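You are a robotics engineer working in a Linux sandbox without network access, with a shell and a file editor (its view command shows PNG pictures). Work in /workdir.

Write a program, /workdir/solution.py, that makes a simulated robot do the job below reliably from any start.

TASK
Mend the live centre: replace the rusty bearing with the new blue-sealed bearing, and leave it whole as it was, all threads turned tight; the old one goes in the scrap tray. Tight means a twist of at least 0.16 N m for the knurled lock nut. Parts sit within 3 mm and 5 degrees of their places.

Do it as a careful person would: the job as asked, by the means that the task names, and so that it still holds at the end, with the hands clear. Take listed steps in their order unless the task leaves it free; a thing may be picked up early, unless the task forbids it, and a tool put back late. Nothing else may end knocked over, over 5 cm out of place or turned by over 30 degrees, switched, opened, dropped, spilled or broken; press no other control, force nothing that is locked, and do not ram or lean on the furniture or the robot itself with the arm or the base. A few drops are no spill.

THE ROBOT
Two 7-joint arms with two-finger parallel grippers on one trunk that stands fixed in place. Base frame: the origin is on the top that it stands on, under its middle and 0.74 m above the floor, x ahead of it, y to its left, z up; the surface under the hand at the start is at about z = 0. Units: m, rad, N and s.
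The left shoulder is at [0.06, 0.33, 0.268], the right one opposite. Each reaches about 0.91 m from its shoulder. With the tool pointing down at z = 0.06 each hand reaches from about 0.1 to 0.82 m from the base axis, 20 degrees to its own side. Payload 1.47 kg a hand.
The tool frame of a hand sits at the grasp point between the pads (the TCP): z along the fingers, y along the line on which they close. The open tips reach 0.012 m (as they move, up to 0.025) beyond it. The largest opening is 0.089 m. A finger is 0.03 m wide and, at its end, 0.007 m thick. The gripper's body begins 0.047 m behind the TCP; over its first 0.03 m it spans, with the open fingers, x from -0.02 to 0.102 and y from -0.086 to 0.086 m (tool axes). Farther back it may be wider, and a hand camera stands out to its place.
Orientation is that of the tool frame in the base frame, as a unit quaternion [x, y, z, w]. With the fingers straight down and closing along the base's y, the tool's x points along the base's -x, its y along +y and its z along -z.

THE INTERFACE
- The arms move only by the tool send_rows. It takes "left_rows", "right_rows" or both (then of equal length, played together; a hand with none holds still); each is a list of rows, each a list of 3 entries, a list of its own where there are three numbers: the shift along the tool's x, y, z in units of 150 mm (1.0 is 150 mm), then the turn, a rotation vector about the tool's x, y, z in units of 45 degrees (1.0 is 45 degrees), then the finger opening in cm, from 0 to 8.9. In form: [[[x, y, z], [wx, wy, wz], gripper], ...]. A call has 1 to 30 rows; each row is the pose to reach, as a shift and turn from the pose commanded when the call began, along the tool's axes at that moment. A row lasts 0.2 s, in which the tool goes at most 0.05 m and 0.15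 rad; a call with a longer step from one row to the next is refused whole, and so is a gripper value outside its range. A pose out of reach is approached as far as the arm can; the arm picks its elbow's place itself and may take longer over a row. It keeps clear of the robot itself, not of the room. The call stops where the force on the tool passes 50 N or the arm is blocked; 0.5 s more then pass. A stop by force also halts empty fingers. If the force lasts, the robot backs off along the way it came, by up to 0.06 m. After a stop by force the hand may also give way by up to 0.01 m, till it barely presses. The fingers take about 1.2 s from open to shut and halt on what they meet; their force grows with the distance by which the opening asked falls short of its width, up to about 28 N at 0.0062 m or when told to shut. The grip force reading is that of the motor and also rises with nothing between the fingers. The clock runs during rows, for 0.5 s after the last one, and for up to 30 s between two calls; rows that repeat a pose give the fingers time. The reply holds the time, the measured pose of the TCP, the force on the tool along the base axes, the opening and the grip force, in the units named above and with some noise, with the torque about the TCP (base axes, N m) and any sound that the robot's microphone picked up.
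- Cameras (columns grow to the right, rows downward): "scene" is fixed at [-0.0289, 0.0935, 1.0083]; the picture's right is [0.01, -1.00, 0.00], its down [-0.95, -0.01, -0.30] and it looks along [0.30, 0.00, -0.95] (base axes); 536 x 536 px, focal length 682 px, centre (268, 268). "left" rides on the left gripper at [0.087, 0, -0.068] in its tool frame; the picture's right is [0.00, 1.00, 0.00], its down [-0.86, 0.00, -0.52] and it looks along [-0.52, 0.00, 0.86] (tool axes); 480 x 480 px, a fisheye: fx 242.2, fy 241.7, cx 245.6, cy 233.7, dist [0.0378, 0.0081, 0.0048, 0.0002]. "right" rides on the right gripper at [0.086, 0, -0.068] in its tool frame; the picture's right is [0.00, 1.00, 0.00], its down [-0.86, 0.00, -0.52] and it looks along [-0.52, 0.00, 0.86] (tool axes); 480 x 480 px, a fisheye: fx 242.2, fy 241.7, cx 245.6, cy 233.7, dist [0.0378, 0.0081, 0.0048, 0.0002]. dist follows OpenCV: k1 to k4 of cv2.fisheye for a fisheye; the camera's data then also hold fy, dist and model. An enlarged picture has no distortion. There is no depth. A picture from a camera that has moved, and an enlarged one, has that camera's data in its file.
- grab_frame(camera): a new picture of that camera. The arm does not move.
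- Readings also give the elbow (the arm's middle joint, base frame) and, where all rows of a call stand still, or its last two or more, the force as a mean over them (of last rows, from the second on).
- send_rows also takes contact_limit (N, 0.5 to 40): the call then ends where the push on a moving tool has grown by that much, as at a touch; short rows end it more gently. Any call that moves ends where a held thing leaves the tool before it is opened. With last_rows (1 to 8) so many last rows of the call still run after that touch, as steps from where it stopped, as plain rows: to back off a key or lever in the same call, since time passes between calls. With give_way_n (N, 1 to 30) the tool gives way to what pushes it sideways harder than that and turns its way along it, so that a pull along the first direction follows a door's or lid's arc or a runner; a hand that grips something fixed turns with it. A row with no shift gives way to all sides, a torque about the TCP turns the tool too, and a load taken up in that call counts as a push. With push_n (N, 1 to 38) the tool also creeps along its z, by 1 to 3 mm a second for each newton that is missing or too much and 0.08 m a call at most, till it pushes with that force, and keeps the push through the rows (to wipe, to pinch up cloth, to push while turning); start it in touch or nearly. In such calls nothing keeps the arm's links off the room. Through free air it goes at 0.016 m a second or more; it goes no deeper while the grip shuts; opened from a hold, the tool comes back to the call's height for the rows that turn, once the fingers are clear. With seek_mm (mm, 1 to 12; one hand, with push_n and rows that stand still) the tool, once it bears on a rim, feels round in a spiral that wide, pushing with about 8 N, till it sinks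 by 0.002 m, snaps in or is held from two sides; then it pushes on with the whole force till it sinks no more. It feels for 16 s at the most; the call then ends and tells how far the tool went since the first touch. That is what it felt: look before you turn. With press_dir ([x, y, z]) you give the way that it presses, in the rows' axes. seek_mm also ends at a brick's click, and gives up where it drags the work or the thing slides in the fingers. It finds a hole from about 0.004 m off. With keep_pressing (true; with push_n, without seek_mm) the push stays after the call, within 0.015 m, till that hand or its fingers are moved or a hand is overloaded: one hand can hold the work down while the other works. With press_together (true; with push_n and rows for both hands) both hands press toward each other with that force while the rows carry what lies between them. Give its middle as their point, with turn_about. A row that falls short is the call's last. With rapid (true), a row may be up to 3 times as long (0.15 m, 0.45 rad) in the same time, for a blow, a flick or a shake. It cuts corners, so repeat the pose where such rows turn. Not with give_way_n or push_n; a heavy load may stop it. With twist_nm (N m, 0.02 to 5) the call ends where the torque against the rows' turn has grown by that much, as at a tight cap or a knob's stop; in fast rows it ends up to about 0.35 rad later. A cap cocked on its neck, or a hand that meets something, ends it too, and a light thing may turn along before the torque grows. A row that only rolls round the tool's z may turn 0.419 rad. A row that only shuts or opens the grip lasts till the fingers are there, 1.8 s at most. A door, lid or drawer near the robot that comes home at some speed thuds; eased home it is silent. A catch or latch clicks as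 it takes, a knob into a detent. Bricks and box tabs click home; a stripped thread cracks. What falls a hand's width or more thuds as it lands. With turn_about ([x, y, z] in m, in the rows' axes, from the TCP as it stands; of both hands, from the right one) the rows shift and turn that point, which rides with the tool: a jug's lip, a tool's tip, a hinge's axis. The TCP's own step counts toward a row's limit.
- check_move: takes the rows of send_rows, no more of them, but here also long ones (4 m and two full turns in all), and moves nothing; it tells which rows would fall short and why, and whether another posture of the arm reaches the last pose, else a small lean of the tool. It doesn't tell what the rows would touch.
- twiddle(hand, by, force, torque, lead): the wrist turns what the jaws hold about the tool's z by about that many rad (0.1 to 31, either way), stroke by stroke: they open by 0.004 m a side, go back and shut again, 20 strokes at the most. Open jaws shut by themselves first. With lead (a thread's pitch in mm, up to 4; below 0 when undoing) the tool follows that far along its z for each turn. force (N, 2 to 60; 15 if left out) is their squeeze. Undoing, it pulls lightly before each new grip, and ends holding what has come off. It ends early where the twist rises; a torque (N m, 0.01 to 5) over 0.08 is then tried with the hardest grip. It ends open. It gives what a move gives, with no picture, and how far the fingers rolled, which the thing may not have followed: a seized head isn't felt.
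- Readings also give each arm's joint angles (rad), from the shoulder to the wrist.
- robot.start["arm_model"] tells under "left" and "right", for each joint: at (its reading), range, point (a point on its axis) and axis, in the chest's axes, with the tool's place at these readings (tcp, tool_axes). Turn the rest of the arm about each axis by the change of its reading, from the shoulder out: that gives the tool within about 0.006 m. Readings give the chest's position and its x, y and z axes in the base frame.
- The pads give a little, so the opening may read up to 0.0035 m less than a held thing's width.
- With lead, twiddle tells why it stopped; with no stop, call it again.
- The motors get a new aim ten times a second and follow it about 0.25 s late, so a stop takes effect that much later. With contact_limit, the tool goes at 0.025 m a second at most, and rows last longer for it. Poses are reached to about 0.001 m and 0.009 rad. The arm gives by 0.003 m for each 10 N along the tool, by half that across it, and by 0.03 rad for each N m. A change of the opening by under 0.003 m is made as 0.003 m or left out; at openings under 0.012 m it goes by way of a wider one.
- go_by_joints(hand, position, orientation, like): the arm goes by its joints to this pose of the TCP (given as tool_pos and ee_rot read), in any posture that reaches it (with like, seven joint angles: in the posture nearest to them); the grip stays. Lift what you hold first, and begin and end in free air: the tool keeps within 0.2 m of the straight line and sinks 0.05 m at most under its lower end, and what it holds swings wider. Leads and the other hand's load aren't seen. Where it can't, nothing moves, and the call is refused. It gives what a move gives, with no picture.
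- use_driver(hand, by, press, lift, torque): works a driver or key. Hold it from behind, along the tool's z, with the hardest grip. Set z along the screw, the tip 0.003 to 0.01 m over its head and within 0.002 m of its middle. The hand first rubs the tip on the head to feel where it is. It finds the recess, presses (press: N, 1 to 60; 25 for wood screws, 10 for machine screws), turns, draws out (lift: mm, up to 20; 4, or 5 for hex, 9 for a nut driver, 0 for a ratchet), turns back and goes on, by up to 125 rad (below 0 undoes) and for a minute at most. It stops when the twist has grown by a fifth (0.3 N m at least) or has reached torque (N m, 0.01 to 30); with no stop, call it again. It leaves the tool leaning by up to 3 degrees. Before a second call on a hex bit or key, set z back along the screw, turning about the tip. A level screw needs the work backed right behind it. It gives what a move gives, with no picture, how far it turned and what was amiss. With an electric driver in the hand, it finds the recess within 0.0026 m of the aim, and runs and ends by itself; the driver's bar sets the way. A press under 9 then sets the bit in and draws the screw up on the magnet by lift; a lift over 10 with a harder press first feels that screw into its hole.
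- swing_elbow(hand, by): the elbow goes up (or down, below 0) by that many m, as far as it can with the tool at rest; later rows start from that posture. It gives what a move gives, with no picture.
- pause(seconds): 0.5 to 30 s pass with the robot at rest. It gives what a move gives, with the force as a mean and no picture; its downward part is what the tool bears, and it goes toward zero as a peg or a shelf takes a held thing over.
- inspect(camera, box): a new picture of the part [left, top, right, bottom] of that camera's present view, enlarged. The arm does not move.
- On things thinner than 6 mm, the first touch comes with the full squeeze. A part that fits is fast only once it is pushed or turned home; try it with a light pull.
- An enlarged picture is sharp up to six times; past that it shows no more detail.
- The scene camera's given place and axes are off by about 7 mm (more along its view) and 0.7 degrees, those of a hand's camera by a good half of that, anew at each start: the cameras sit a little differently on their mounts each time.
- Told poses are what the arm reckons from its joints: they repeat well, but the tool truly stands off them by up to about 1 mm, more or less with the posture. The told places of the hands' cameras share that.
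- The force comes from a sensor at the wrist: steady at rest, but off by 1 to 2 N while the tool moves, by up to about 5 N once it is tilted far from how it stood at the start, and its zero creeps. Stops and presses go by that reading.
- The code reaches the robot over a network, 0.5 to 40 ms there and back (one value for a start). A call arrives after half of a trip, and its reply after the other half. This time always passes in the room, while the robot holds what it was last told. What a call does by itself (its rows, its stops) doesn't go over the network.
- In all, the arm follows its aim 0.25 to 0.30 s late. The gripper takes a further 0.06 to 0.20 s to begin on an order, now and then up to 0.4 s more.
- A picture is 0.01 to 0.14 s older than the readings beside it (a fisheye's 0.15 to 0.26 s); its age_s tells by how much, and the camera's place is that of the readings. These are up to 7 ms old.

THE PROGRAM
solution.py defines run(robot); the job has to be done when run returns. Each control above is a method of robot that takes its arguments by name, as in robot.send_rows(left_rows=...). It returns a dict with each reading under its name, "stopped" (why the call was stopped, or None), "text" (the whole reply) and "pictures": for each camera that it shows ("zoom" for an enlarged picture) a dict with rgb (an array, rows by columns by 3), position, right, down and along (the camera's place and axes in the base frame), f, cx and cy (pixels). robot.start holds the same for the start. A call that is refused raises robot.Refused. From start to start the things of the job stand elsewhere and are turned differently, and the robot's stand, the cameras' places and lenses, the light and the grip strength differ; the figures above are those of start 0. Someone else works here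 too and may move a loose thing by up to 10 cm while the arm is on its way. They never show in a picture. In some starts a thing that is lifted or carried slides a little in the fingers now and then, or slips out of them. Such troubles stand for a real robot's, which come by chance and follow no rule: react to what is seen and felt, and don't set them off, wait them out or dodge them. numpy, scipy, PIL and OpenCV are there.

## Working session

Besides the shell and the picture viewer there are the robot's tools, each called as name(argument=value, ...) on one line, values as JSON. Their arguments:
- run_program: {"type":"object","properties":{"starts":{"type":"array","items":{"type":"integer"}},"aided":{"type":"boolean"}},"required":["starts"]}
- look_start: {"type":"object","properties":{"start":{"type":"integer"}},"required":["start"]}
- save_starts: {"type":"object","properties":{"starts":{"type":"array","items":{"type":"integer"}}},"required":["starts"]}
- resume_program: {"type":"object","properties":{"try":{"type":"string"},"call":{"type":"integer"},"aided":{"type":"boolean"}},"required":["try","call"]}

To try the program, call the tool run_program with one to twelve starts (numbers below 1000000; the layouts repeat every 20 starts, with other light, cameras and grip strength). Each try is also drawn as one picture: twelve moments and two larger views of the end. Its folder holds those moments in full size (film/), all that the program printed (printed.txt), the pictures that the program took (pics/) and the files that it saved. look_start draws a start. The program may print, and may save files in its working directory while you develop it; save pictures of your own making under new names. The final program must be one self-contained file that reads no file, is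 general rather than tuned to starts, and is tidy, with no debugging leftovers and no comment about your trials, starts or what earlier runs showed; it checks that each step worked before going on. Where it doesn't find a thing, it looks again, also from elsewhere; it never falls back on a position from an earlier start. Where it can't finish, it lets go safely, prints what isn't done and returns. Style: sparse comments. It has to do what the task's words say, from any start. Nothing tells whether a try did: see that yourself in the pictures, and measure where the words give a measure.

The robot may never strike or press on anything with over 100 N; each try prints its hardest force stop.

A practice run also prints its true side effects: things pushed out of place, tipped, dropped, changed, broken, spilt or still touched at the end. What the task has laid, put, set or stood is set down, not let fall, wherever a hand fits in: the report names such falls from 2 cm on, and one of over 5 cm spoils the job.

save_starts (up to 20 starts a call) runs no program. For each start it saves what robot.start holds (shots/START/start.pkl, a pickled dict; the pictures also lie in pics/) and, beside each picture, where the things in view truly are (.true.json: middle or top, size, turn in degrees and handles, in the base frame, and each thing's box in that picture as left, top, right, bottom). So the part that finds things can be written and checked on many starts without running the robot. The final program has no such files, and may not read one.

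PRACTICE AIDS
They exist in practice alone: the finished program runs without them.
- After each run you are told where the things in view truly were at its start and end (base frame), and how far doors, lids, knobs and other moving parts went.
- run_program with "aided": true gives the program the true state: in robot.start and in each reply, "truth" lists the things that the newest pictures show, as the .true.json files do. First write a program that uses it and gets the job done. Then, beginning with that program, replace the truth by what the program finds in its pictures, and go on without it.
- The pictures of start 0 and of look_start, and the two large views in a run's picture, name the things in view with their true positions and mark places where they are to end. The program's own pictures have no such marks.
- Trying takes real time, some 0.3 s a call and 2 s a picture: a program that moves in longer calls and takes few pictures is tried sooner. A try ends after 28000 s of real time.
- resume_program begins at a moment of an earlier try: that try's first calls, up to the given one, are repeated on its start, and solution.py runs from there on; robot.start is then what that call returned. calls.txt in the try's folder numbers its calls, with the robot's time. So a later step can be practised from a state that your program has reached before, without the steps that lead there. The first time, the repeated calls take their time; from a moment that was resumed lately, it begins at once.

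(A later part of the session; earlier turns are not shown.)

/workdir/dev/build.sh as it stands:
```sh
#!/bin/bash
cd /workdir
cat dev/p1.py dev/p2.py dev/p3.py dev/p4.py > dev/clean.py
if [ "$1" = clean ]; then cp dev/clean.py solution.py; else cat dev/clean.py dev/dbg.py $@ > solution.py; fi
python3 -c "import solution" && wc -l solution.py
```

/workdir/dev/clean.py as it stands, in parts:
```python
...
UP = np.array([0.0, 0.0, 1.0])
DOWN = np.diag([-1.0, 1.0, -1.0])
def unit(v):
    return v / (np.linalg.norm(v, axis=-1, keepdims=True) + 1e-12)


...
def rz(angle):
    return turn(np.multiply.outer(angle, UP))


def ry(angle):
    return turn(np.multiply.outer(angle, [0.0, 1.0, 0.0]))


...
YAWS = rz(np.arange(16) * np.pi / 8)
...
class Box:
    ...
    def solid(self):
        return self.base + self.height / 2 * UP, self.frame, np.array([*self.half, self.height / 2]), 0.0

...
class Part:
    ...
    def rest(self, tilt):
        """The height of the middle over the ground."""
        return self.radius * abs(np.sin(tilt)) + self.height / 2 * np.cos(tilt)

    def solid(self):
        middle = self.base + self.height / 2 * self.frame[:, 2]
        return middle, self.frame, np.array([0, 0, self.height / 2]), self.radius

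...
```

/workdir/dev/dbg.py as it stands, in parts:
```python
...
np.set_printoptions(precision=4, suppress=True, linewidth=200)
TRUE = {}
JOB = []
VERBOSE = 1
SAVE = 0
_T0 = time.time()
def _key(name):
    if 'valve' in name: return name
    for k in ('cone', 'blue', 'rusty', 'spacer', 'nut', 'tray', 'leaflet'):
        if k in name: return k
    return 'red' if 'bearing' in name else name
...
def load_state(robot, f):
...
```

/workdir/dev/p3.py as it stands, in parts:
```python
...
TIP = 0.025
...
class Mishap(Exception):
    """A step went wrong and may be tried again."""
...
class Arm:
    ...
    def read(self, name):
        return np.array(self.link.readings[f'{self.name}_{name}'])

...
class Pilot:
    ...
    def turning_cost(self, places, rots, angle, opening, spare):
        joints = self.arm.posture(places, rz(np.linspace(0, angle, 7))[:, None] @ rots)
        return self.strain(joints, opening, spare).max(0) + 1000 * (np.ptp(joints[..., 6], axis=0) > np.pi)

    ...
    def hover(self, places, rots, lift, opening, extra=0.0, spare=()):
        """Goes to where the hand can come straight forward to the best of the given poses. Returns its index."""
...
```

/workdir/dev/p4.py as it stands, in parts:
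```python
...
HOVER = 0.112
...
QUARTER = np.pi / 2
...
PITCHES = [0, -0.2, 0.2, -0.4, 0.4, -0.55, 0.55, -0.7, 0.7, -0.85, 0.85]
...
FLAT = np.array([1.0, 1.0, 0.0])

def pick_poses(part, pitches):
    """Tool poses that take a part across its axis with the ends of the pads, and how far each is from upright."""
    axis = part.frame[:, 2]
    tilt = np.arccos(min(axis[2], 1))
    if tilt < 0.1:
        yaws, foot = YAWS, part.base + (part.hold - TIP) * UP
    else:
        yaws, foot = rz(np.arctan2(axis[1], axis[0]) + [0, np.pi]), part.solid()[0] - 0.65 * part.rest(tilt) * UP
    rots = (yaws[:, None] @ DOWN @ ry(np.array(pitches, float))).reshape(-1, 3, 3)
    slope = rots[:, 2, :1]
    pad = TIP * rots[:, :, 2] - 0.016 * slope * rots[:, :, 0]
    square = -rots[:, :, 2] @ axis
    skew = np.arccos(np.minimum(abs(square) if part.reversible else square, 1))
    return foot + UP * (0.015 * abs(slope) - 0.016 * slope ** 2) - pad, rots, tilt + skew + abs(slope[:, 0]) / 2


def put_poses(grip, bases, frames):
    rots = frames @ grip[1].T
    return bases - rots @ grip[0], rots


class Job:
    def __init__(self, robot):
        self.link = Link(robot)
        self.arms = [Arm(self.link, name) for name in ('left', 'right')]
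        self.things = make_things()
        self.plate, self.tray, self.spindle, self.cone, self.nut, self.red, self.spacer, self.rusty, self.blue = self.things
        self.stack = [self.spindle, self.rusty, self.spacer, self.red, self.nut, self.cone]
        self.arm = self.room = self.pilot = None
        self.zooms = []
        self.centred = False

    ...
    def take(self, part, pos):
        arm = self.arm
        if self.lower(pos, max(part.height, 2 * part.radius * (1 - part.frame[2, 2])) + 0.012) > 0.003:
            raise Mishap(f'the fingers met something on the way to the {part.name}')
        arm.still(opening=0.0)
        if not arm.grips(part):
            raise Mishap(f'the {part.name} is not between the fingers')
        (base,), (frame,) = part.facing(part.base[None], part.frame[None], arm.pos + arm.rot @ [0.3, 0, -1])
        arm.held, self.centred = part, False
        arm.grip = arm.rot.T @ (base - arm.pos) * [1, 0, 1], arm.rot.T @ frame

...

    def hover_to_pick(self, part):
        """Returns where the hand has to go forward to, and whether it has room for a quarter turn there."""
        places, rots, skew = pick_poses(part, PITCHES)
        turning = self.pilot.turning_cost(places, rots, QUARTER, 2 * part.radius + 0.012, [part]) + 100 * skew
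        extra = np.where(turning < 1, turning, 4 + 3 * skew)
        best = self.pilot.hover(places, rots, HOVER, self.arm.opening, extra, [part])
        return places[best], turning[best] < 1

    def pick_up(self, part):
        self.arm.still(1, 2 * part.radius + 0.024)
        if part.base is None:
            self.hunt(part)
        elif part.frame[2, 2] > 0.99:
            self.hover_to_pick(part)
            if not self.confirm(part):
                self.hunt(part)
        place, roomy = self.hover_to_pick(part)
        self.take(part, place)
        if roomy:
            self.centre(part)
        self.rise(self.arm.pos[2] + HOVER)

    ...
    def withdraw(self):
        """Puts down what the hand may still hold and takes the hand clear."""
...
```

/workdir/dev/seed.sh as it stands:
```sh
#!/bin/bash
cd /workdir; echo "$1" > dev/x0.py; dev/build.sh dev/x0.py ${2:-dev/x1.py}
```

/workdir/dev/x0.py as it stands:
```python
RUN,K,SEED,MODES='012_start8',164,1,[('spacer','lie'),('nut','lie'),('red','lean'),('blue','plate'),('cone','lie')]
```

```bash
cd /workdir; python3 - <<'E'
d=open('dev/dbg.py').read()
d=d.replace("TRUE = {}\n","""TRUE = {}
_print, _LOG = print, []
def print(*a):
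    s = ' '.join(str(x) for x in a).replace('array', '').replace('np.float64', '')
    if not _LOG: _LOG.append(open('log.txt', 'w'))
    _LOG[0].write(s + '\\n'); _LOG[0].flush()
    if s.startswith(('Trying', 'Giving', 'The ', 'FAIL')): _print(s[:150])
""",1)
open('dev/dbg.py','w').write(d)
E
awk '/>> scrap rusty/{f=1} f{print}' runs/020_start34/printed.txt | sed 's/array//g' | cut -c1-175 | grep -vE "share|score|go_b" | head -90
```

```text
>> scrap rusty bearing t=228 #124
>> pull_off rusty bearing t=228 #124
      #125 229.4 send1 p=[-0.0766, -0.085, 0.141] yaw=-68 tilt=0.3 F=[0.4, -0.6, 0.0] Tz=0.000 w=0.0581  
   hover right [ 0.1414 -0.0566  0.1395] strain 0.98 q [ 1.285 -0.527 -0.005  2.796 -0.002  0.874 -2.641]
      #128 232.3 send2 p=[0.1415, -0.0567, 0.0878] yaw=-135 tilt=0.2 F=[0.3, -0.4, 0.3] Tz=0.010 w=0.0581  
      #129 234.4 send8 p=[0.1415, -0.0567, 0.063] yaw=-135 tilt=0.2 F=[0.2, -0.2, 0.3] Tz=0.010 w=0.0581 {'contact_limit': 5} 
      #130 236.5 send2 p=[0.1416, -0.0567, 0.0631] yaw=-135 tilt=0.1 F=[0.4, -0.4, 0.5] Tz=0.010 w=0.0420  
      #131 240.2 send16 p=[0.1412, -0.0565, 0.1393] yaw=-135 tilt=0.1 F=[0.2, -0.3, -0.6] Tz=0.000 w=0.0420  
      SOUND heard: thud
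Trying again: the rusty bearing has slipped out.
>> recover rusty bearing t=242 #132
      #133 243.6 send1 p=[0.2419, -0.105, 0.1411] yaw=160 tilt=0.4 F=[0.2, -0.3, 0.2] Tz=0.000 w=0.0576  
      #134 244.4 send1 p=[0.2417, -0.1049, 0.1495] yaw=160 tilt=0.5 F=[0.2, -0.4, 0.0] Tz=0.000 w=0.0576  
      #135 245.7 send1 p=[0.2417, -0.1049, 0.1494] yaw=160 tilt=0.5 F=[0.4, -0.4, 0.1] Tz=0.000 w=0.0235  
   hover right [ 0.1414 -0.0566  0.1495] strain 0.58 q [ 1.292 -0.553 -0.005  2.784 -0.01   0.911 -2.632]
      #138 253.5 send28 p=[0.1415, -0.0567, 0.0672] yaw=-135 tilt=0.2 F=[0.2, -0.3, 0.2] Tz=0.010 w=0.0235 {'contact_limit': 5} 
      #139 255.2 send6 p=[0.1414, -0.0567, 0.1499] yaw=-135 tilt=0.2 F=[0.2, -0.3, 0.3] Tz=0.000 w=0.0235  
   felt rusty bearing False -5.8 mm over its seat
>> hunt rusty bearing t=255 #139
   search rusty bearing 5 views 0.5 2.9s [('0.87', ([ 0.226 , -0.1012,  0.006 ]), ([0., 0., 1.])), ('0.32', ([ 0.482 , -0.3812,  0.006 ]), ([0., 0., 1.])), ('0.27', ([ 0.522 ,
   search rusty bearing 4 views 0.020920164833920778 0.2s [('0.97', ([ 0.2238, -0.0996,  0.006 ]), ([0., 0., 1.]))]
   examine rusty bearing True [ 0.226  -0.1012  0.006 ]  [0. 0. 1.]
>> scrap rusty bearing t=283 #165
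>> pick_up rusty bearing t=283 #165
      #166 285.3 send1 p=[0.1528, -0.1012, 0.2201] yaw=180 tilt=0.0 F=[0.5, -0.4, 0.0] Tz=0.000 w=0.0656  
   hover right [ 0.2016 -0.0904  0.1397] strain 0.08 q [ 1.117 -0.565  0.056  2.831 -0.222  0.885  1.698]
   confirm rusty bearing True 
      #173 293.3 send1 p=[0.2027, -0.0912, 0.1401] yaw=-22 tilt=11.5 F=[0.4, -0.3, 0.0] Tz=0.010 w=0.0656  
   hover right [ 0.2026 -0.091   0.1397] strain 0.09 q [ 1.115 -0.571  0.052  2.834 -0.223  0.881  1.693]
      #175 294.5 send3 p=[0.2192, -0.0977, 0.0535] yaw=-22 tilt=11.5 F=[0.7, -0.2, -0.2] Tz=0.000 w=0.0656  
      #176 296.8 send9 p=[0.2233, -0.0998, 0.0307] yaw=-22 tilt=11.5 F=[0.5, -0.5, 0.1] Tz=0.010 w=0.0656 {'contact_limit': 5} 
      #177 298.5 send2 p=[0.2228, -0.0993, 0.0306] yaw=-22 tilt=11.5 F=[0.5, 0.0, 0.4] Tz=0.000 w=0.0411  
      #178 300.7 send8 p=[0.2026, -0.0909, 0.1404] yaw=-22 tilt=11.5 F=[0.5, -0.3, -0.9] Tz=0.010 w=0.0411  
      SOUND heard: thud
Trying again: the rusty bearing has slipped out.
>> recover rusty bearing t=304 #181
      #182 306.0 send1 p=[0.3656, -0.2511, 0.1703] yaw=-135 tilt=11.3 F=[0.7, -0.3, 0.0] Tz=-0.020 w=0.0576  
      #183 307.3 send1 p=[0.3656, -0.2511, 0.1702] yaw=-135 tilt=11.3 F=[0.6, -0.1, -0.1] Tz=-0.010 w=0.0235  
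   hover right [ 0.1414 -0.0566  0.1495] strain 0.00 q [ 1.223 -0.552  0.065  2.78   0.038  0.913  2.431]
      #186 315.2 send28 p=[0.1412, -0.0565, 0.0668] yaw=-68 tilt=0.1 F=[0.5, -0.3, 0.0] Tz=0.000 w=0.0235 {'contact_limit': 5} 
      #187 317.0 send6 p=[0.1414, -0.0567, 0.1494] yaw=-68 tilt=0.1 F=[0.7, -0.1, 0.2] Tz=0.000 w=0.0235  
   felt rusty bearing False -6.2 mm over its seat
>> hunt rusty bearing t=317 #187
   search rusty bearing 6 views 0.5 4.0s [('0.82', ([ 0.4107, -0.3234,  0.021 ]), ([-0.71,  0.71,  0.  ])), ('0.53', ([ 0.4687, -0.3674,  0.021 ]), ([-0.71,  0.71,  0.  ])), (
   search rusty bearing 4 views 0.020920164833920778 0.2s [('0.61', ([ 0.4068, -0.3193,  0.021 ]), ([-0.71,  0.71,  0.  ]))]
   examine rusty bearing True [ 0.4107 -0.3234  0.021 ]  [ 0.6059 -0.6129  0.5072]
>> scrap rusty bearing t=347 #213
>> pick_up rusty bearing t=347 #213
      #214 349.0 send1 p=[0.3745, -0.3869, 0.2199] yaw=-120 tilt=0.1 F=[0.5, -0.3, 0.0] Tz=0.000 w=0.0656  
   hover right [ 0.4263 -0.3388  0.1426] strain 0.01 q [-0.056 -0.11  -0.037  2.403  0.148  1.005 -2.531]
      #217 356.1 send3 p=[0.4148, -0.3273, 0.0648] yaw=135 tilt=11.4 F=[0.5, -0.6, 0.0] Tz=0.000 w=0.0656  
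      #218 358.5 send11 p=[0.4128, -0.3245, 0.0451] yaw=135 tilt=11.4 F=[0.5, -0.1, 1.2] Tz=-0.010 w=0.0660 {'contact_limit': 5} stopped in row 9 (right hand): the force on th
Trying again: the fingers met something on the way to the rusty bearing.
>> recover rusty bearing t=358 #218
      #219 360.4 send7 p=[0.4265, -0.3392, 0.1475] yaw=135 tilt=11.3 F=[0.6, -0.3, -0.3] Tz=0.010 w=0.0656  
      #220 361.8 send1 p=[0.4267, -0.3391, 0.1474] yaw=135 tilt=11.4 F=[0.7, -0.4, 0.0] Tz=0.010 w=0.0235  
   hover right [ 0.1414 -0.0566  0.1495] strain 0.00 q [ 1.276 -0.553  0.009  2.786  0.002  0.906 -1.859]
      #223 370.1 send28 p=[0.1418, -0.0569, 0.0672] yaw=180 tilt=0.1 F=[0.4, -0.3, 0.0] Tz=0.010 w=0.0235 {'contact_limit': 5} 
      #224 371.9 send6 p=[0.1413, -0.0567, 0.1498] yaw=180 tilt=0.2 F=[0.6, -0.4, -0.1] Tz=-0.010 w=0.0235  
   felt rusty bearing False -5.8 mm over its seat
>> hunt rusty bearing t=372 #224
   search rusty bearing 5 views 0.5 3.2s [('0.96', ([ 0.4098, -0.322 ,  0.021 ]), ([-0.71,  0.71,  0.  ])), ('0.43', ([ 0.5018, -0.4   ,  0.021 ]), ([1., 0., 0.])), ('0.36', (
   search rusty bearing 4 views 0.020920164833920778 0.2s [('0.61', ([ 0.408, -0.321,  0.021]), ([-0.38,  0.92,  0.  ]))]
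   examine rusty bearing True [ 0.4098 -0.322   0.021 ]  [ 0.6228 -0.6173  0.4806]
>> scrap rusty bearing t=395 #246
>> pick_up rusty bearing t=395 #246
      #247 396.8 send1 p=[0.3731, -0.259, 0.2199] yaw=120 tilt=0.2 F=[0.6, -0.2, -0.2] Tz=0.000 w=0.0656  
   hover right [ 0.427  -0.3377  0.1434] strain 0.00 q [-0.086 -0.106 -0.005  2.395  0.15   1.016 -2.545]
      #250 399.6 send3 p=[0.4167, -0.3271, 0.0669] yaw=135 tilt=11.6 F=[0.9, -0.5, 0.0] Tz=0.010 w=0.0656  
      #251 402.2 send12 p=[0.4132, -0.3236, 0.0449] yaw=135 tilt=11.5 F=[0.2, -0.4, 0.7] Tz=0.010 w=0.0656 {'contact_limit': 5} stopped in row 10 (right hand): the force on th
Trying again: the fingers met something on the way to the rusty bearing.
>> recover rusty bearing t=402 #251
      #252 404.1 send7 p=[0.4277, -0.3384, 0.1477] yaw=135 tilt=11.5 F=[0.5, -0.5, -0.2] Tz=0.000 w=0.0656  
      #253 405.6 send1 p=[0.4279, -0.3383, 0.1476] yaw=135 tilt=11.5 F=[0.6, -0.5, -0.3] Tz=0.000 w=0.0240  
   hover right [ 0.1414 -0.0566  0.1495] strain 0.00 q [ 1.272 -0.552  0.012  2.782  0.005  0.911 -1.861]
      #256 414.1 send28 p=[0.1417, -0.0567, 0.0675] yaw=180 tilt=0.0 F=[0.4, -0.2, 0.1] Tz=0.000 w=0.0240 {'contact_limit': 5} 
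      #257 415.8 send6 p=[0.1412, -0.057, 0.1497] yaw=180 tilt=0.1 F=[0.5, -0.3, -0.4] Tz=0.000 w=0.0240  
   felt rusty bearing False -5.5 mm over its seat
>> hunt rusty bearing t=416 #257
   search rusty bearing 5 views 0.5 3.2s [('0.90', ([ 0.4101, -0.325 ,  0.021 ]), ([-0.71,  0.71,  0.  ])), ('0.43', ([ 0.5021, -0.401 ,  0.021 ]), ([1., 0., 0.])), ('0.36', (
   search rusty bearing 5 views 0.020920164833920778 0.3s [('0.73', ([ 0.4072, -0.3205,  0.0175]), ([ 0.43, -0.43,  0.8 ]))]
   examine rusty bearing True [ 0.4101 -0.325   0.021 ]  [ 0.4279 -0.4279  0.7961]
>> scrap rusty bearing t=442 #284
>> pick_up rusty bearing t=442 #284
      #285 444.3 send1 p=[0.3736, -0.2618, 0.2204] yaw=120 tilt=0.3 F=[0.7, -0.2, -0.1] Tz=0.000 w=0.0664  
   hover right [ 0.4243 -0.3375  0.1434] strain 0.00 q [-0.072 -0.117 -0.017  2.407  0.147  1.011 -2.534]
      #288 447.0 send3 p=[0.4118, -0.325, 0.0574] yaw=135 tilt=11.4 F=[0.8, -0.3, -0.2] Tz=0.000 w=0.0664  
      #289 448.8 send8 p=[0.4109, -0.3231, 0.0453] yaw=135 tilt=11.3 F=[0.4, -0.3, 1.1] Tz=0.030 w=0.0664 {'contact_limit': 5} stopped in row 7 (right hand): the force on the 
Trying again: the fingers met something on the way to the rusty bearing.
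>> recover rusty bearing t=449 #289
```

```bash
cd /workdir; grep -E "Trying|SOUND" runs/020_start47/printed.txt | cut -c1-200; awk '/>> fit_on cone/{f=1} f{print} />> hunt/{if(f) exit}' runs/020_start47/printed.txt | sed 's/array//g' | cut -c1-175 | grep -vE "share|score" | head -40; grep -h Trying runs/020_start{38,43,44,46,52,28}/printed.txt
```

```text
      SOUND heard: thud
Trying again: the cone head has slipped out.
      SOUND heard: thud, thud
>> fit_on cone head t=522 #312
>> pick_up cone head t=522 #312
      #313 523.9 send1 p=[0.2112, 0.51, 0.1503] yaw=158 tilt=0.1 F=[-0.1, 0.3, 0.4] Tz=0.000 w=0.0759  
      #314 525.8 go_b p=[0.1385, 0.6856, 0.1621] yaw=135 tilt=0.2 F=[-0.4, 0.4, 0.5] Tz=-0.010 w=0.0759  
   hover left [0.1386 0.6858 0.162 ] strain 0.00 q [-1.353 -0.269 -0.002  2.522  0.     0.885  1.005]
   confirm cone head True 
      #318 527.0 send1 p=[0.1387, 0.6841, 0.1618] yaw=135 tilt=0.1 F=[-0.6, 0.9, 0.4] Tz=-0.010 w=0.0759  
   hover left [0.139  0.6846 0.162 ] strain 0.00 q [-1.349 -0.272 -0.002  2.525  0.     0.887  1.004]
      #320 527.8 send1 p=[0.1388, 0.6844, 0.1506] yaw=135 tilt=0.1 F=[-0.3, 0.4, 0.5] Tz=-0.010 w=0.0759  
      #321 534.3 send30 p=[0.1387, 0.6844, 0.0613] yaw=135 tilt=0.1 F=[-0.3, 0.4, 0.0] Tz=0.000 w=0.0759 {'contact_limit': 5} 
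      #322 535.7 send4 p=[0.1393, 0.6845, 0.05] yaw=135 tilt=0.3 F=[-0.3, 0.6, 0.5] Tz=0.000 w=0.0759 {'contact_limit': 5} 
      #323 537.2 send2 p=[0.1392, 0.6841, 0.0498] yaw=135 tilt=0.1 F=[-0.1, 0.5, 0.6] Tz=0.020 w=0.0519  
>> centre cone head t=537 #323
      #324 539.2 send5 p=[0.1393, 0.6841, 0.0496] yaw=-135 tilt=0.2 F=[-0.3, 0.7, 0.5] Tz=0.000 w=0.0636  
      #325 540.9 send2 p=[0.139, 0.6846, 0.05] yaw=-135 tilt=0.4 F=[0.5, -0.1, 1.1] Tz=-0.010 w=0.0519  
      #326 543.1 send8 p=[0.1386, 0.6843, 0.1619] yaw=-135 tilt=0.3 F=[-0.4, 0.7, -5.7] Tz=0.000 w=0.0519  
      #327 544.6 go_b p=[0.212, 0.5225, 0.167] yaw=-156 tilt=1.4 F=[-0.4, 0.5, -0.2] Tz=-0.020 w=0.0195  stopped (left hand): the held thing left the tool; the comma
      SOUND heard: thud
Trying again: the cone head has slipped out.
>> recover cone head t=545 #327
      #328 546.4 send1 p=[0.2116, 0.5228, 0.1669] yaw=-156 tilt=1.1 F=[-0.3, 0.3, -0.1] Tz=-0.010 w=0.0684  
      #329 547.7 send4 p=[0.2107, 0.5216, 0.2142] yaw=-156 tilt=1.3 F=[-0.6, 0.5, 0.0] Tz=-0.010 w=0.0684  
      SOUND heard: thud, thud
      #330 549.1 send1 p=[0.2113, 0.5217, 0.2139] yaw=-156 tilt=1.3 F=[-0.3, 0.6, 0.3] Tz=-0.010 w=0.0237  
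      #331 549.9 go_b p=[0.212, 0.5099, 0.2143] yaw=-158 tilt=0.2 F=[-0.4, 0.2, 0.2] Tz=-0.010 w=0.0237  
   hover left [0.2113 0.5103 0.2142] strain 0.00 q [-0.901 -0.871  0.028  2.766  0.021  1.243  2.644]
      #333 556.3 send29 p=[0.2116, 0.5102, 0.1277] yaw=-158 tilt=0.1 F=[-0.4, 0.4, 0.2] Tz=0.000 w=0.0237 {'contact_limit': 5} 
      #334 558.0 send6 p=[0.2118, 0.51, 0.2138] yaw=-158 tilt=0.2 F=[-0.4, 0.5, 0.0] Tz=0.000 w=0.0237  
   felt cone head False -6.0 mm over its seat
>> hunt cone head t=558 #334
Trying again: the red bearing has slipped out.
Trying again: the blue bearing is not between the fingers.
```

```bash
cd /workdir; python3 - <<'E'
p=open('dev/p4.py').read()
old=p[p.index("def pick_poses"):p.index("def put_poses")]
new='''def pick_poses(part, pitches):
    """Tool poses that take a part across its axis with the ends of the pads, and how awkward each is."""
    axis = part.frame[:, 2]
    tilt = np.arccos(min(axis[2], 1))
    yaws, shifts, foot = YAWS, np.zeros(len(YAWS)), part.base + (part.hold - TIP) * UP
    if tilt > 0.1:
        yaws = rz(np.arctan2(axis[1], axis[0]) + np.repeat([0, np.pi], 5))
        shifts, foot = np.tile([0, -0.006, 0.006, -0.011, 0.011], 2), part.solid()[0] - 0.65 * part.rest(tilt) * UP
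    rots = (yaws[:, None] @ DOWN @ ry(np.array(pitches, float))).reshape(-1, 3, 3)
    shifts, slope = np.repeat(shifts, len(pitches)), rots[:, 2, :1]
    foot = foot + shifts[:, None] * unit(axis * FLAT) + UP * (0.015 * abs(slope) - 0.016 * slope ** 2)
    square = -rots[:, :, 2] @ axis
    skew = np.arccos(np.minimum(abs(square) if part.reversible else square, 1))
    places = foot - TIP * rots[:, :, 2] + 0.016 * slope * rots[:, :, 0]
    return places, rots, tilt + skew + abs(slope[:, 0]) / 2 + 40 * abs(shifts)


'''
p=p.replace(old,new)
old=p[p.index("    def hover_to_pick"):p.index("    def pick_up")]
new='''    def hover_to_pick(self, part):
        """Returns where the hand has to go forward to, and whether it has room for a quarter turn there."""
        places, rots, awkward = pick_poses(part, PITCHES)
        turning = self.pilot.turning_cost(places, rots, QUARTER, 2 * part.radius + 0.012, [part]) + 100 * awkward
        extra = np.where(turning < 1, turning, 4 + 3 * awkward)
        for place, rot in self.blocked:
            extra = extra + 15 * np.exp(-np.linalg.norm(places - place, axis=1) / 0.006 - abs(rots - rot).max((1, 2)) / 0.4)
        best = self.pilot.hover(places, rots, HOVER, self.arm.opening, extra, [part])
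        return places[best], turning[best] < 1

'''
p=p.replace(old,new)
p=p.replace("""+ 0.012) > 0.003:
            raise Mishap(f'the fingers met""","""+ 0.012) > 0.003:
            self.blocked.append((pos, arm.rot))
            raise Mishap(f'the fingers met""")
p=p.replace("        self.zooms = []\n        self.centred","        self.zooms, self.blocked = [], []\n        self.centred")
open('dev/p4.py','w').write(p)
E
cat > dev/x4.py <<'E'
def run(robot):
    j = load_state(robot, '/workdir/runs/%s/state_%d.pkl' % (RUN, K))
    steps = list(j.steps())[FIRST:LAST]
    try:
        while steps:
            steps[0][1](); steps.pop(0)
        print('The steps are done.')
    except (Trouble, Mishap, robot.Refused) as trouble:
        print(f'Giving up: {trouble}.')
    j.withdraw()
E
ls runs/020_start34/state*; dev/seed.sh "RUN,K,FIRST,LAST='020_start34',213,5,6" dev/x4.py
```

```text
runs/020_start34/state_105.pkl
runs/020_start34/state_111.pkl
runs/020_start34/state_118.pkl
runs/020_start34/state_124.pkl
runs/020_start34/state_131.pkl
runs/020_start34/state_165.pkl
runs/020_start34/state_178.pkl
runs/020_start34/state_213.pkl
runs/020_start34/state_24.pkl
runs/020_start34/state_246.pkl
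runs/020_start34/state_284.pkl
runs/020_start34/state_30.pkl
runs/020_start34/state_322.pkl
runs/020_start34/state_36.pkl
runs/020_start34/state_360.pkl
runs/020_start34/state_92.pkl
runs/020_start34/state_98.pkl
1362 solution.py
```

resume_program(try="020_start34", call=213)

```text
start 34: the program ran to its end; ended at 401 s after 40 calls; force stops 0; side effects: centre bearing old was dropped, not set down; picture: runs/021_start34/film.png
truly, at the start (base frame, m): blue-sealed bearing middle [0.044, 0.141, 0.006], turned 24.0 degrees; cone head middle [0.141, -0.057, 0.076], turned -45.0 degrees; centre scrap top [0.354, -0.269, 0.004], turned -45.0 degrees; red valve middle [0.523, -0.424, 0.038], turned -45.0 degrees; blue valve middle [0.481, -0.382, 0.038], turned -45.0 degrees; leaflet middle [0.355, 0.022, 0.133], turned -35.0 degrees; yellow valve middle [0.566, -0.466, 0.038], turned -45.0 degrees; valve block middle [0.523, -0.424, 0.008], turned -45.0 degrees; scrap tray middle [0.354, -0.269, 0.014], turned -45.0 degrees
truly, at the end (base frame, m): blue-sealed bearing middle [0.044, 0.141, 0.006], turned 24.0 degrees; brass spacer middle [-0.076, -0.086, 0.009], turned 17.0 degrees; red-sealed bearing middle [0.049, -0.096, 0.006], turned -23.0 degrees; cone head middle [0.268, -0.153, 0.044], turned -90.0 degrees; knurled lock nut middle [-0.034, -0.129, 0.007], turned 64.0 degrees; rusty bearing middle [0.367, -0.25, 0.01], turned 145.0 degrees; centre scrap top [0.354, -0.269, 0.004], turned -45.0 degrees; scrap tray middle [0.354, -0.269, 0.014], turned -45.0 degrees; blue valve middle [0.481, -0.382, 0.038], turned -45.0 degrees; leaflet middle [0.355, 0.022, 0.133], turned -35.0 degrees; red valve middle [0.523, -0.424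, 0.038], turned -45.0 degrees; valve block middle [0.523, -0.424, 0.008], turned -45.0 degrees; yellow valve middle [0.566, -0.466, 0.038], turned -45.0 degrees
Trying again: the rusty bearing is not between the fingers.
The steps are done.
```

```bash
cd /workdir; cut -c1-175 runs/021_start34/log.txt | grep -vE "share|score|go_b" | head -50; cat runs/021_start34/printed.txt; ls runs/021_start34
```

```text
>> scrap rusty bearing t=346 #213
>> pick_up rusty bearing t=346 #213
      #214 347.4 send1 p=[0.3744, -0.3865, 0.2195] yaw=-120 tilt=0.1 F=[0.7, -0.5, -0.1] Tz=0.000 w=0.0660  
   hover right [ 0.4171 -0.3295  0.1423] strain 0.00 q [ 0.044 -0.258 -0.044  2.576 -0.014  0.82  -2.337]
      #217 354.2 send3 p=[0.4177, -0.3299, 0.063] yaw=134 tilt=0.2 F=[0.6, -0.3, 0.1] Tz=0.000 w=0.0660  
      #218 356.9 send11 p=[0.4171, -0.3298, 0.0301] yaw=134 tilt=0.2 F=[0.8, -0.3, 0.2] Tz=0.000 w=0.0660 {'contact_limit': 5} 
      #219 358.9 send2 p=[0.4171, -0.3298, 0.03] yaw=134 tilt=0.2 F=[0.8, -0.4, 0.1] Tz=0.000 w=0.0000  
Trying again: the rusty bearing is not between the fingers.
>> recover rusty bearing t=359 #219
      #220 360.4 send1 p=[0.417, -0.3298, 0.0299] yaw=134 tilt=0.3 F=[0.7, -0.3, 0.1] Tz=0.000 w=0.0576  
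      #221 362.5 send8 p=[0.4169, -0.3296, 0.1495] yaw=134 tilt=0.3 F=[0.5, -0.4, -0.2] Tz=0.000 w=0.0576  
      #222 363.9 send1 p=[0.4169, -0.3296, 0.1497] yaw=134 tilt=0.3 F=[0.5, -0.4, 0.0] Tz=0.000 w=0.0235  
   hover right [ 0.1414 -0.0566  0.1495] strain 0.00 q [ 1.272 -0.555  0.012  2.786  0.005  0.906 -1.862]
      #225 372.2 send28 p=[0.1416, -0.0566, 0.0671] yaw=180 tilt=0.2 F=[0.7, -0.4, 0.0] Tz=0.000 w=0.0235 {'contact_limit': 5} 
      #226 373.9 send6 p=[0.1413, -0.0571, 0.1497] yaw=180 tilt=0.3 F=[0.7, -0.3, -0.2] Tz=0.000 w=0.0235  
   felt rusty bearing False -5.9 mm over its seat
>> hunt rusty bearing t=374 #226
   search rusty bearing 5 views 0.5 3.2s [('0.74', ([ 0.3658, -0.25  ,  0.0168]), ([0.24, 0.24, 0.94])), ('0.44', ([ 0.5058, -0.402 ,  0.021 ]), ([-0.92,  0.38,  0.  ])), ('0.
   search rusty bearing 5 views 0.020920164833920778 0.3s [('0.76', ([ 0.3688, -0.2491,  0.01  ]), ([0., 0., 1.]))]
   examine rusty bearing True [ 0.3658 -0.25    0.0168]  [0. 0. 1.]
>> scrap rusty bearing t=401 #253
The steps are done.
Trying again: the rusty bearing is not between the fingers.
The steps are done.
calls.txt
film
film.png
log.txt
pics
printed.txt
search_236.pkl
search_253.pkl
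solution.py
state_213.pkl
```

View /workdir/runs/021_start34/film.png

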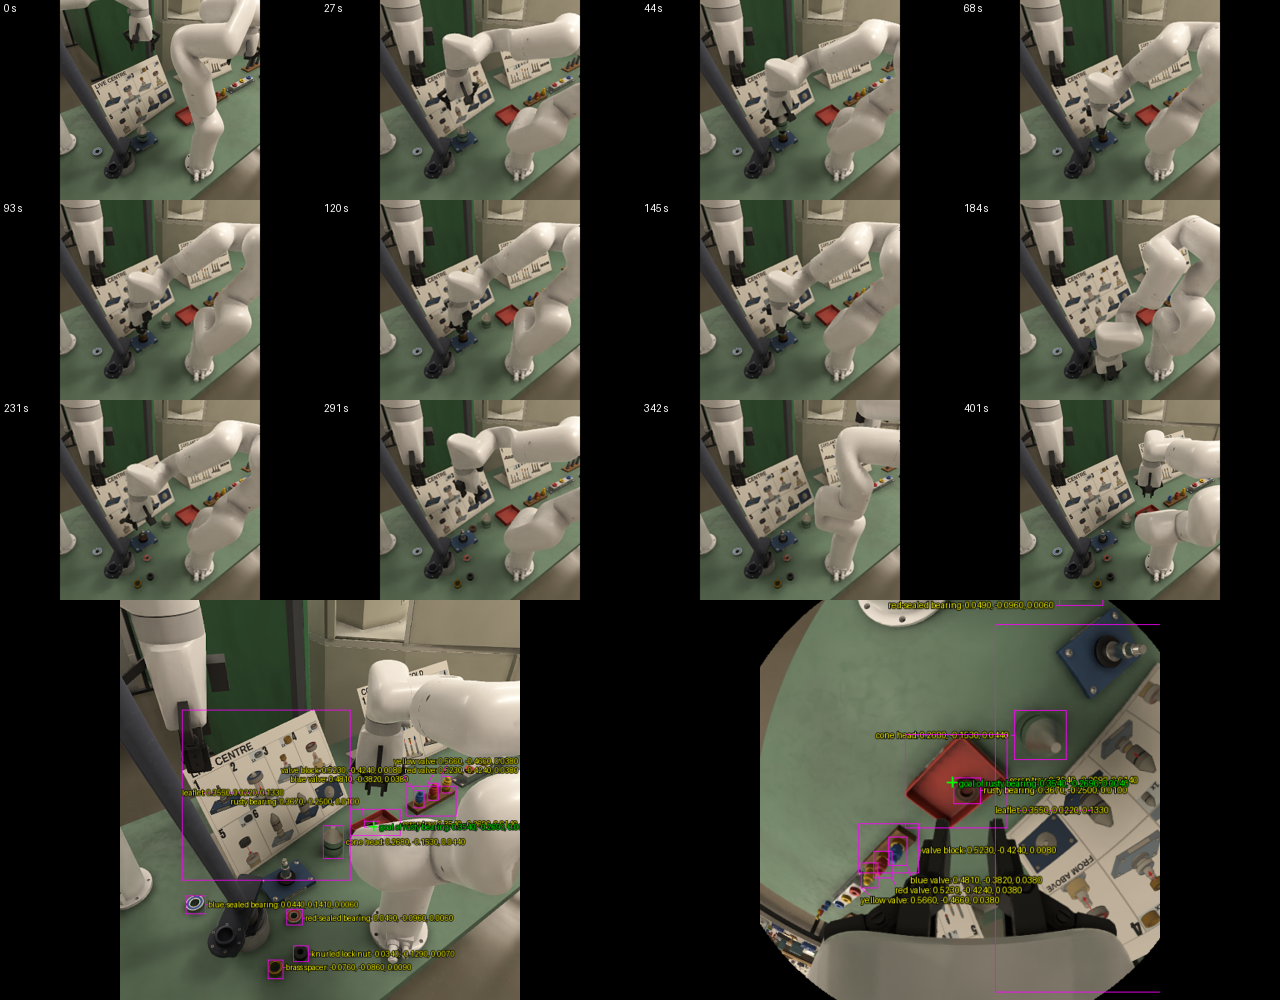

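```bash
cd /workdir; cat dev/build.sh; cat dev/seed.sh; cat dev/p1.py
```

```text
#!/bin/bash
cd /workdir
cat dev/p1.py dev/p2.py dev/p3.py dev/p4.py > dev/clean.py
if [ "$1" = clean ]; then cp dev/clean.py solution.py; else cat dev/clean.py dev/dbg.py $@ > solution.py; fi
python3 -c "import solution" && wc -l solution.py
#!/bin/bash
cd /workdir; echo "$1" > dev/x0.py; dev/build.sh dev/x0.py ${2:-dev/x1.py}
"""Mend the live centre: strip the spindle, swap the rusty bearing for the blue one and build it up again."""
import time
from contextlib import suppress
from dataclasses import dataclass, replace

import cv2
import numpy as np
from scipy.ndimage import distance_transform_edt, map_coordinates, maximum_filter
from scipy.optimize import least_squares
from scipy.spatial.transform import Rotation

UP = np.array([0.0, 0.0, 1.0])
DOWN = np.diag([-1.0, 1.0, -1.0])


def unit(v):
    return v / (np.linalg.norm(v, axis=-1, keepdims=True) + 1e-12)


def dot(a, b):
    return (a * b).sum(-1)


def turn(vector):
    return Rotation.from_rotvec(np.reshape(vector, (-1, 3))).as_matrix().reshape(*np.shape(vector), 3)


def rz(angle):
    return turn(np.multiply.outer(angle, UP))


def ry(angle):
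    return turn(np.multiply.outer(angle, [0.0, 1.0, 0.0]))


def ring(radius, z=0.0, count=12, span=np.pi):
    angles = (np.arange(count) + 0.5) / count * 2 * span - span
    return np.stack([radius * np.cos(angles), radius * np.sin(angles), np.full(count, z)], 1)


def lattice(*axes):
    return np.stack(np.meshgrid(*axes, indexing='ij'), -1)


# ---------------------------------------------------------------- seeing

# A colour is a measure of red, blue, lightness and local contrast, taken against the green bench, and the span over
# which it sets in.
COLOURS = {
    'bench': (lambda r, b, v, c: -np.hypot(r, b) + np.minimum(v + 1.5, 0), -0.15, -0.09),
    'open': (lambda r, b, v, c: cv2.erode(-np.hypot(r, b) + np.minimum(v + 1.5, 0), np.ones((5, 5))), -0.16, -0.12),
    'blue': (lambda r, b, v, c: b - r, 0.1, 0.28),
    'not-blue': (lambda r, b, v, c: r - b, -0.4, -0.2),
    'red': (lambda r, b, v, c: r + np.minimum(b, 0), 0.35, 0.55),
    'not-red': (lambda r, b, v, c: -r, -0.65, -0.45),
    'brass': (lambda r, b, v, c: -b, 0.2, 0.45),
    'glare': (lambda r, b, v, c: v, 0.35, 0.5),
    'rust': (lambda r, b, v, c: -np.hypot(r - 0.44, b), -0.24, -0.15),
    'grey': (lambda r, b, v, c: r + b, 0.08, 0.22),
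    'steel': (lambda r, b, v, c: -np.hypot(r - 0.22, b - 0.14) + np.minimum(v + 0.6, 0), -0.2, -0.13),
    'dark': (lambda r, b, v, c: -v, 0.5, 0.85),
    'black': (lambda r, b, v, c: -v - 4 * np.maximum(np.maximum(abs(r - b), r) - 0.28, 0), 0.5, 0.8),
    'line': (lambda r, b, v, c: -c, 0.04, 0.16),
}


class View:
    """A picture, with its camera's place corrected by a shift and a turn in the axes of the tool that carries it."""

    def __init__(self, picture, tool=(np.full(3, 9.0), np.eye(3)), mount=np.zeros(6), bench=None):
        logs = np.log(cv2.GaussianBlur(picture['rgb'].astype(np.float32), (0, 0), 0.7) + 8)
        tint = np.dstack([logs[..., 0] - logs[..., 1], logs[..., 2] - logs[..., 1], logs[..., 1]])
        if bench is None:
            green = (tint[..., 0] < -0.08) & (tint[..., 0] + tint[..., 1] < -0.2) & (tint[..., 1] < -0.03)
            green &= tint[..., 2] > 3.5
            bench = np.median(tint[green], 0) if green.sum() > 300 else np.array([-0.17, -0.17, 4.9])
        self.picture, self.tool, self.bench = picture, tool, bench
        self.tint = [*np.moveaxis(tint - bench, -1, 0), tint[..., 2] - cv2.GaussianBlur(tint[..., 2], (0, 0), 4)]
        self.layers = {}
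        self.remount(mount)

    def remount(self, mount):
        told = np.array([self.picture[k] for k in ('right', 'down', 'along')]).T
        self.eye = np.array(self.picture['position']) + self.tool[1] @ mount[:3]
        self.axes = turn(self.tool[1] @ mount[3:]) @ told

    def project(self, points):
        x, y, z = np.moveaxis((points - self.eye) @ self.axes, -1, 0)
        lens = self.picture
        if lens.get('model') == 'fisheye':
            off = np.hypot(x, y) + 1e-12
            angle = np.minimum(np.arctan2(off, z), 1.6)
            scale = angle * np.polyval([*lens['dist'][::-1], 1], angle ** 2) / off
        else:
            scale = 1 / np.maximum(z, 1e-4)
        return np.stack([lens['cx'] + lens['f'] * scale * x, lens['cy'] + lens.get('fy', lens['f']) * scale * y], -1)

    def behind_hand(self, points):
        eye, local = (self.eye - self.tool[0]) @ self.tool[1], (points - self.tool[0]) @ self.tool[1]
        crossing = eye + (local - eye) * (eye[0] - 0.015) / (eye[0] - local[..., :1] + 1e-9)
        return (local[..., 0] < 0.015) & (abs(crossing[..., 1]) < 0.08) & (abs(crossing[..., 2] + 0.04) < 0.066)

    def measure(self, colour, points):
        if colour not in self.layers:
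            self.layers[colour] = COLOURS[colour][0](*self.tint)
        column, row = np.moveaxis(self.project(points) - 0.5, -1, 0)
        return map_coordinates(self.layers[colour], [row, column], order=1, cval=np.nan)

    def shows(self, colours, points):
        """How surely, from 0 to 1, the points appear in one of the colours."""
        sure = 0.0
        for colour in colours.split():
            _, low, high = COLOURS[colour]
            sure = np.fmax(sure, (self.measure(colour, points) - low) / (high - low))
        return np.minimum(sure, 1)


def scan(view, thing, bases, frames):
    """For each pose, how well the thing's probe points and the ground round it show their colours."""
    bases, frames = thing.facing(bases, frames, view.eye)
    score = 1.0 * ~view.behind_hand(bases + thing.height * frames[:, :, 2])
    for colour, points in thing.probes:
        keep = score > 0.15
        score[keep] *= view.shows(colour, bases[keep, None] + points @ frames[keep].transpose(0, 2, 1)).mean(1)
    keep = score > 0.15
    score[keep] *= view.shows(thing.ground, thing.outskirts(bases[keep], frames[keep], view)).mean(1)
    return score * keep


def fit(model, start, spread, reaches):
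    """Moves a model's edges onto those in its views. Returns its parameters and the share of edges that match."""
    x, share = np.array(start, float), 0.0
    for reach in reaches:
        steps = np.linspace(-reach, reach, 41)
        marks = []
        for view, points, outward, along, colour, seen in model(x):
            across = unit(np.cross(unit(points - view.eye), along))
            across *= np.sign(dot(across, outward))[:, None]
            values = view.measure(colour, points[:, None] + steps[:, None] * across[:, None])
            falls = np.nan_to_num(values[:, :-4] - values[:, 4:])
            pick = np.argmax(falls * np.exp(-0.5 * (steps[2:-2] / reach) ** 2), 1)
            strength = falls[np.arange(len(pick)), pick] / (COLOURS[colour][2] - COLOURS[colour][1])
            rays = unit(points + steps[2:-2][pick, None] * across - view.eye) @ view.axes
            marks.append((rays, seen * np.clip(4 * strength - 0.2, 0, 1), seen & np.isfinite(values[:, 20])))

        def misses(x):
            return np.concatenate([dot(points - view.eye, unit(np.cross(rays @ view.axes.T, along)))
                                   for (view, points, _, along, _, _), (rays, _, _) in zip(model(x), marks)])

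        weights = np.concatenate([mark[1] for mark in marks])
        scale = reach / 6
        x = least_squares(lambda x: np.concatenate([misses(x) * weights / scale, (x - start) / spread]), x,
                          loss='cauchy', x_scale=spread, max_nfev=12).x
        share = (weights * (abs(misses(x)) < reach / 2)).sum() / max(sum(mark[2].sum() for mark in marks), 1)
    return x, share
```

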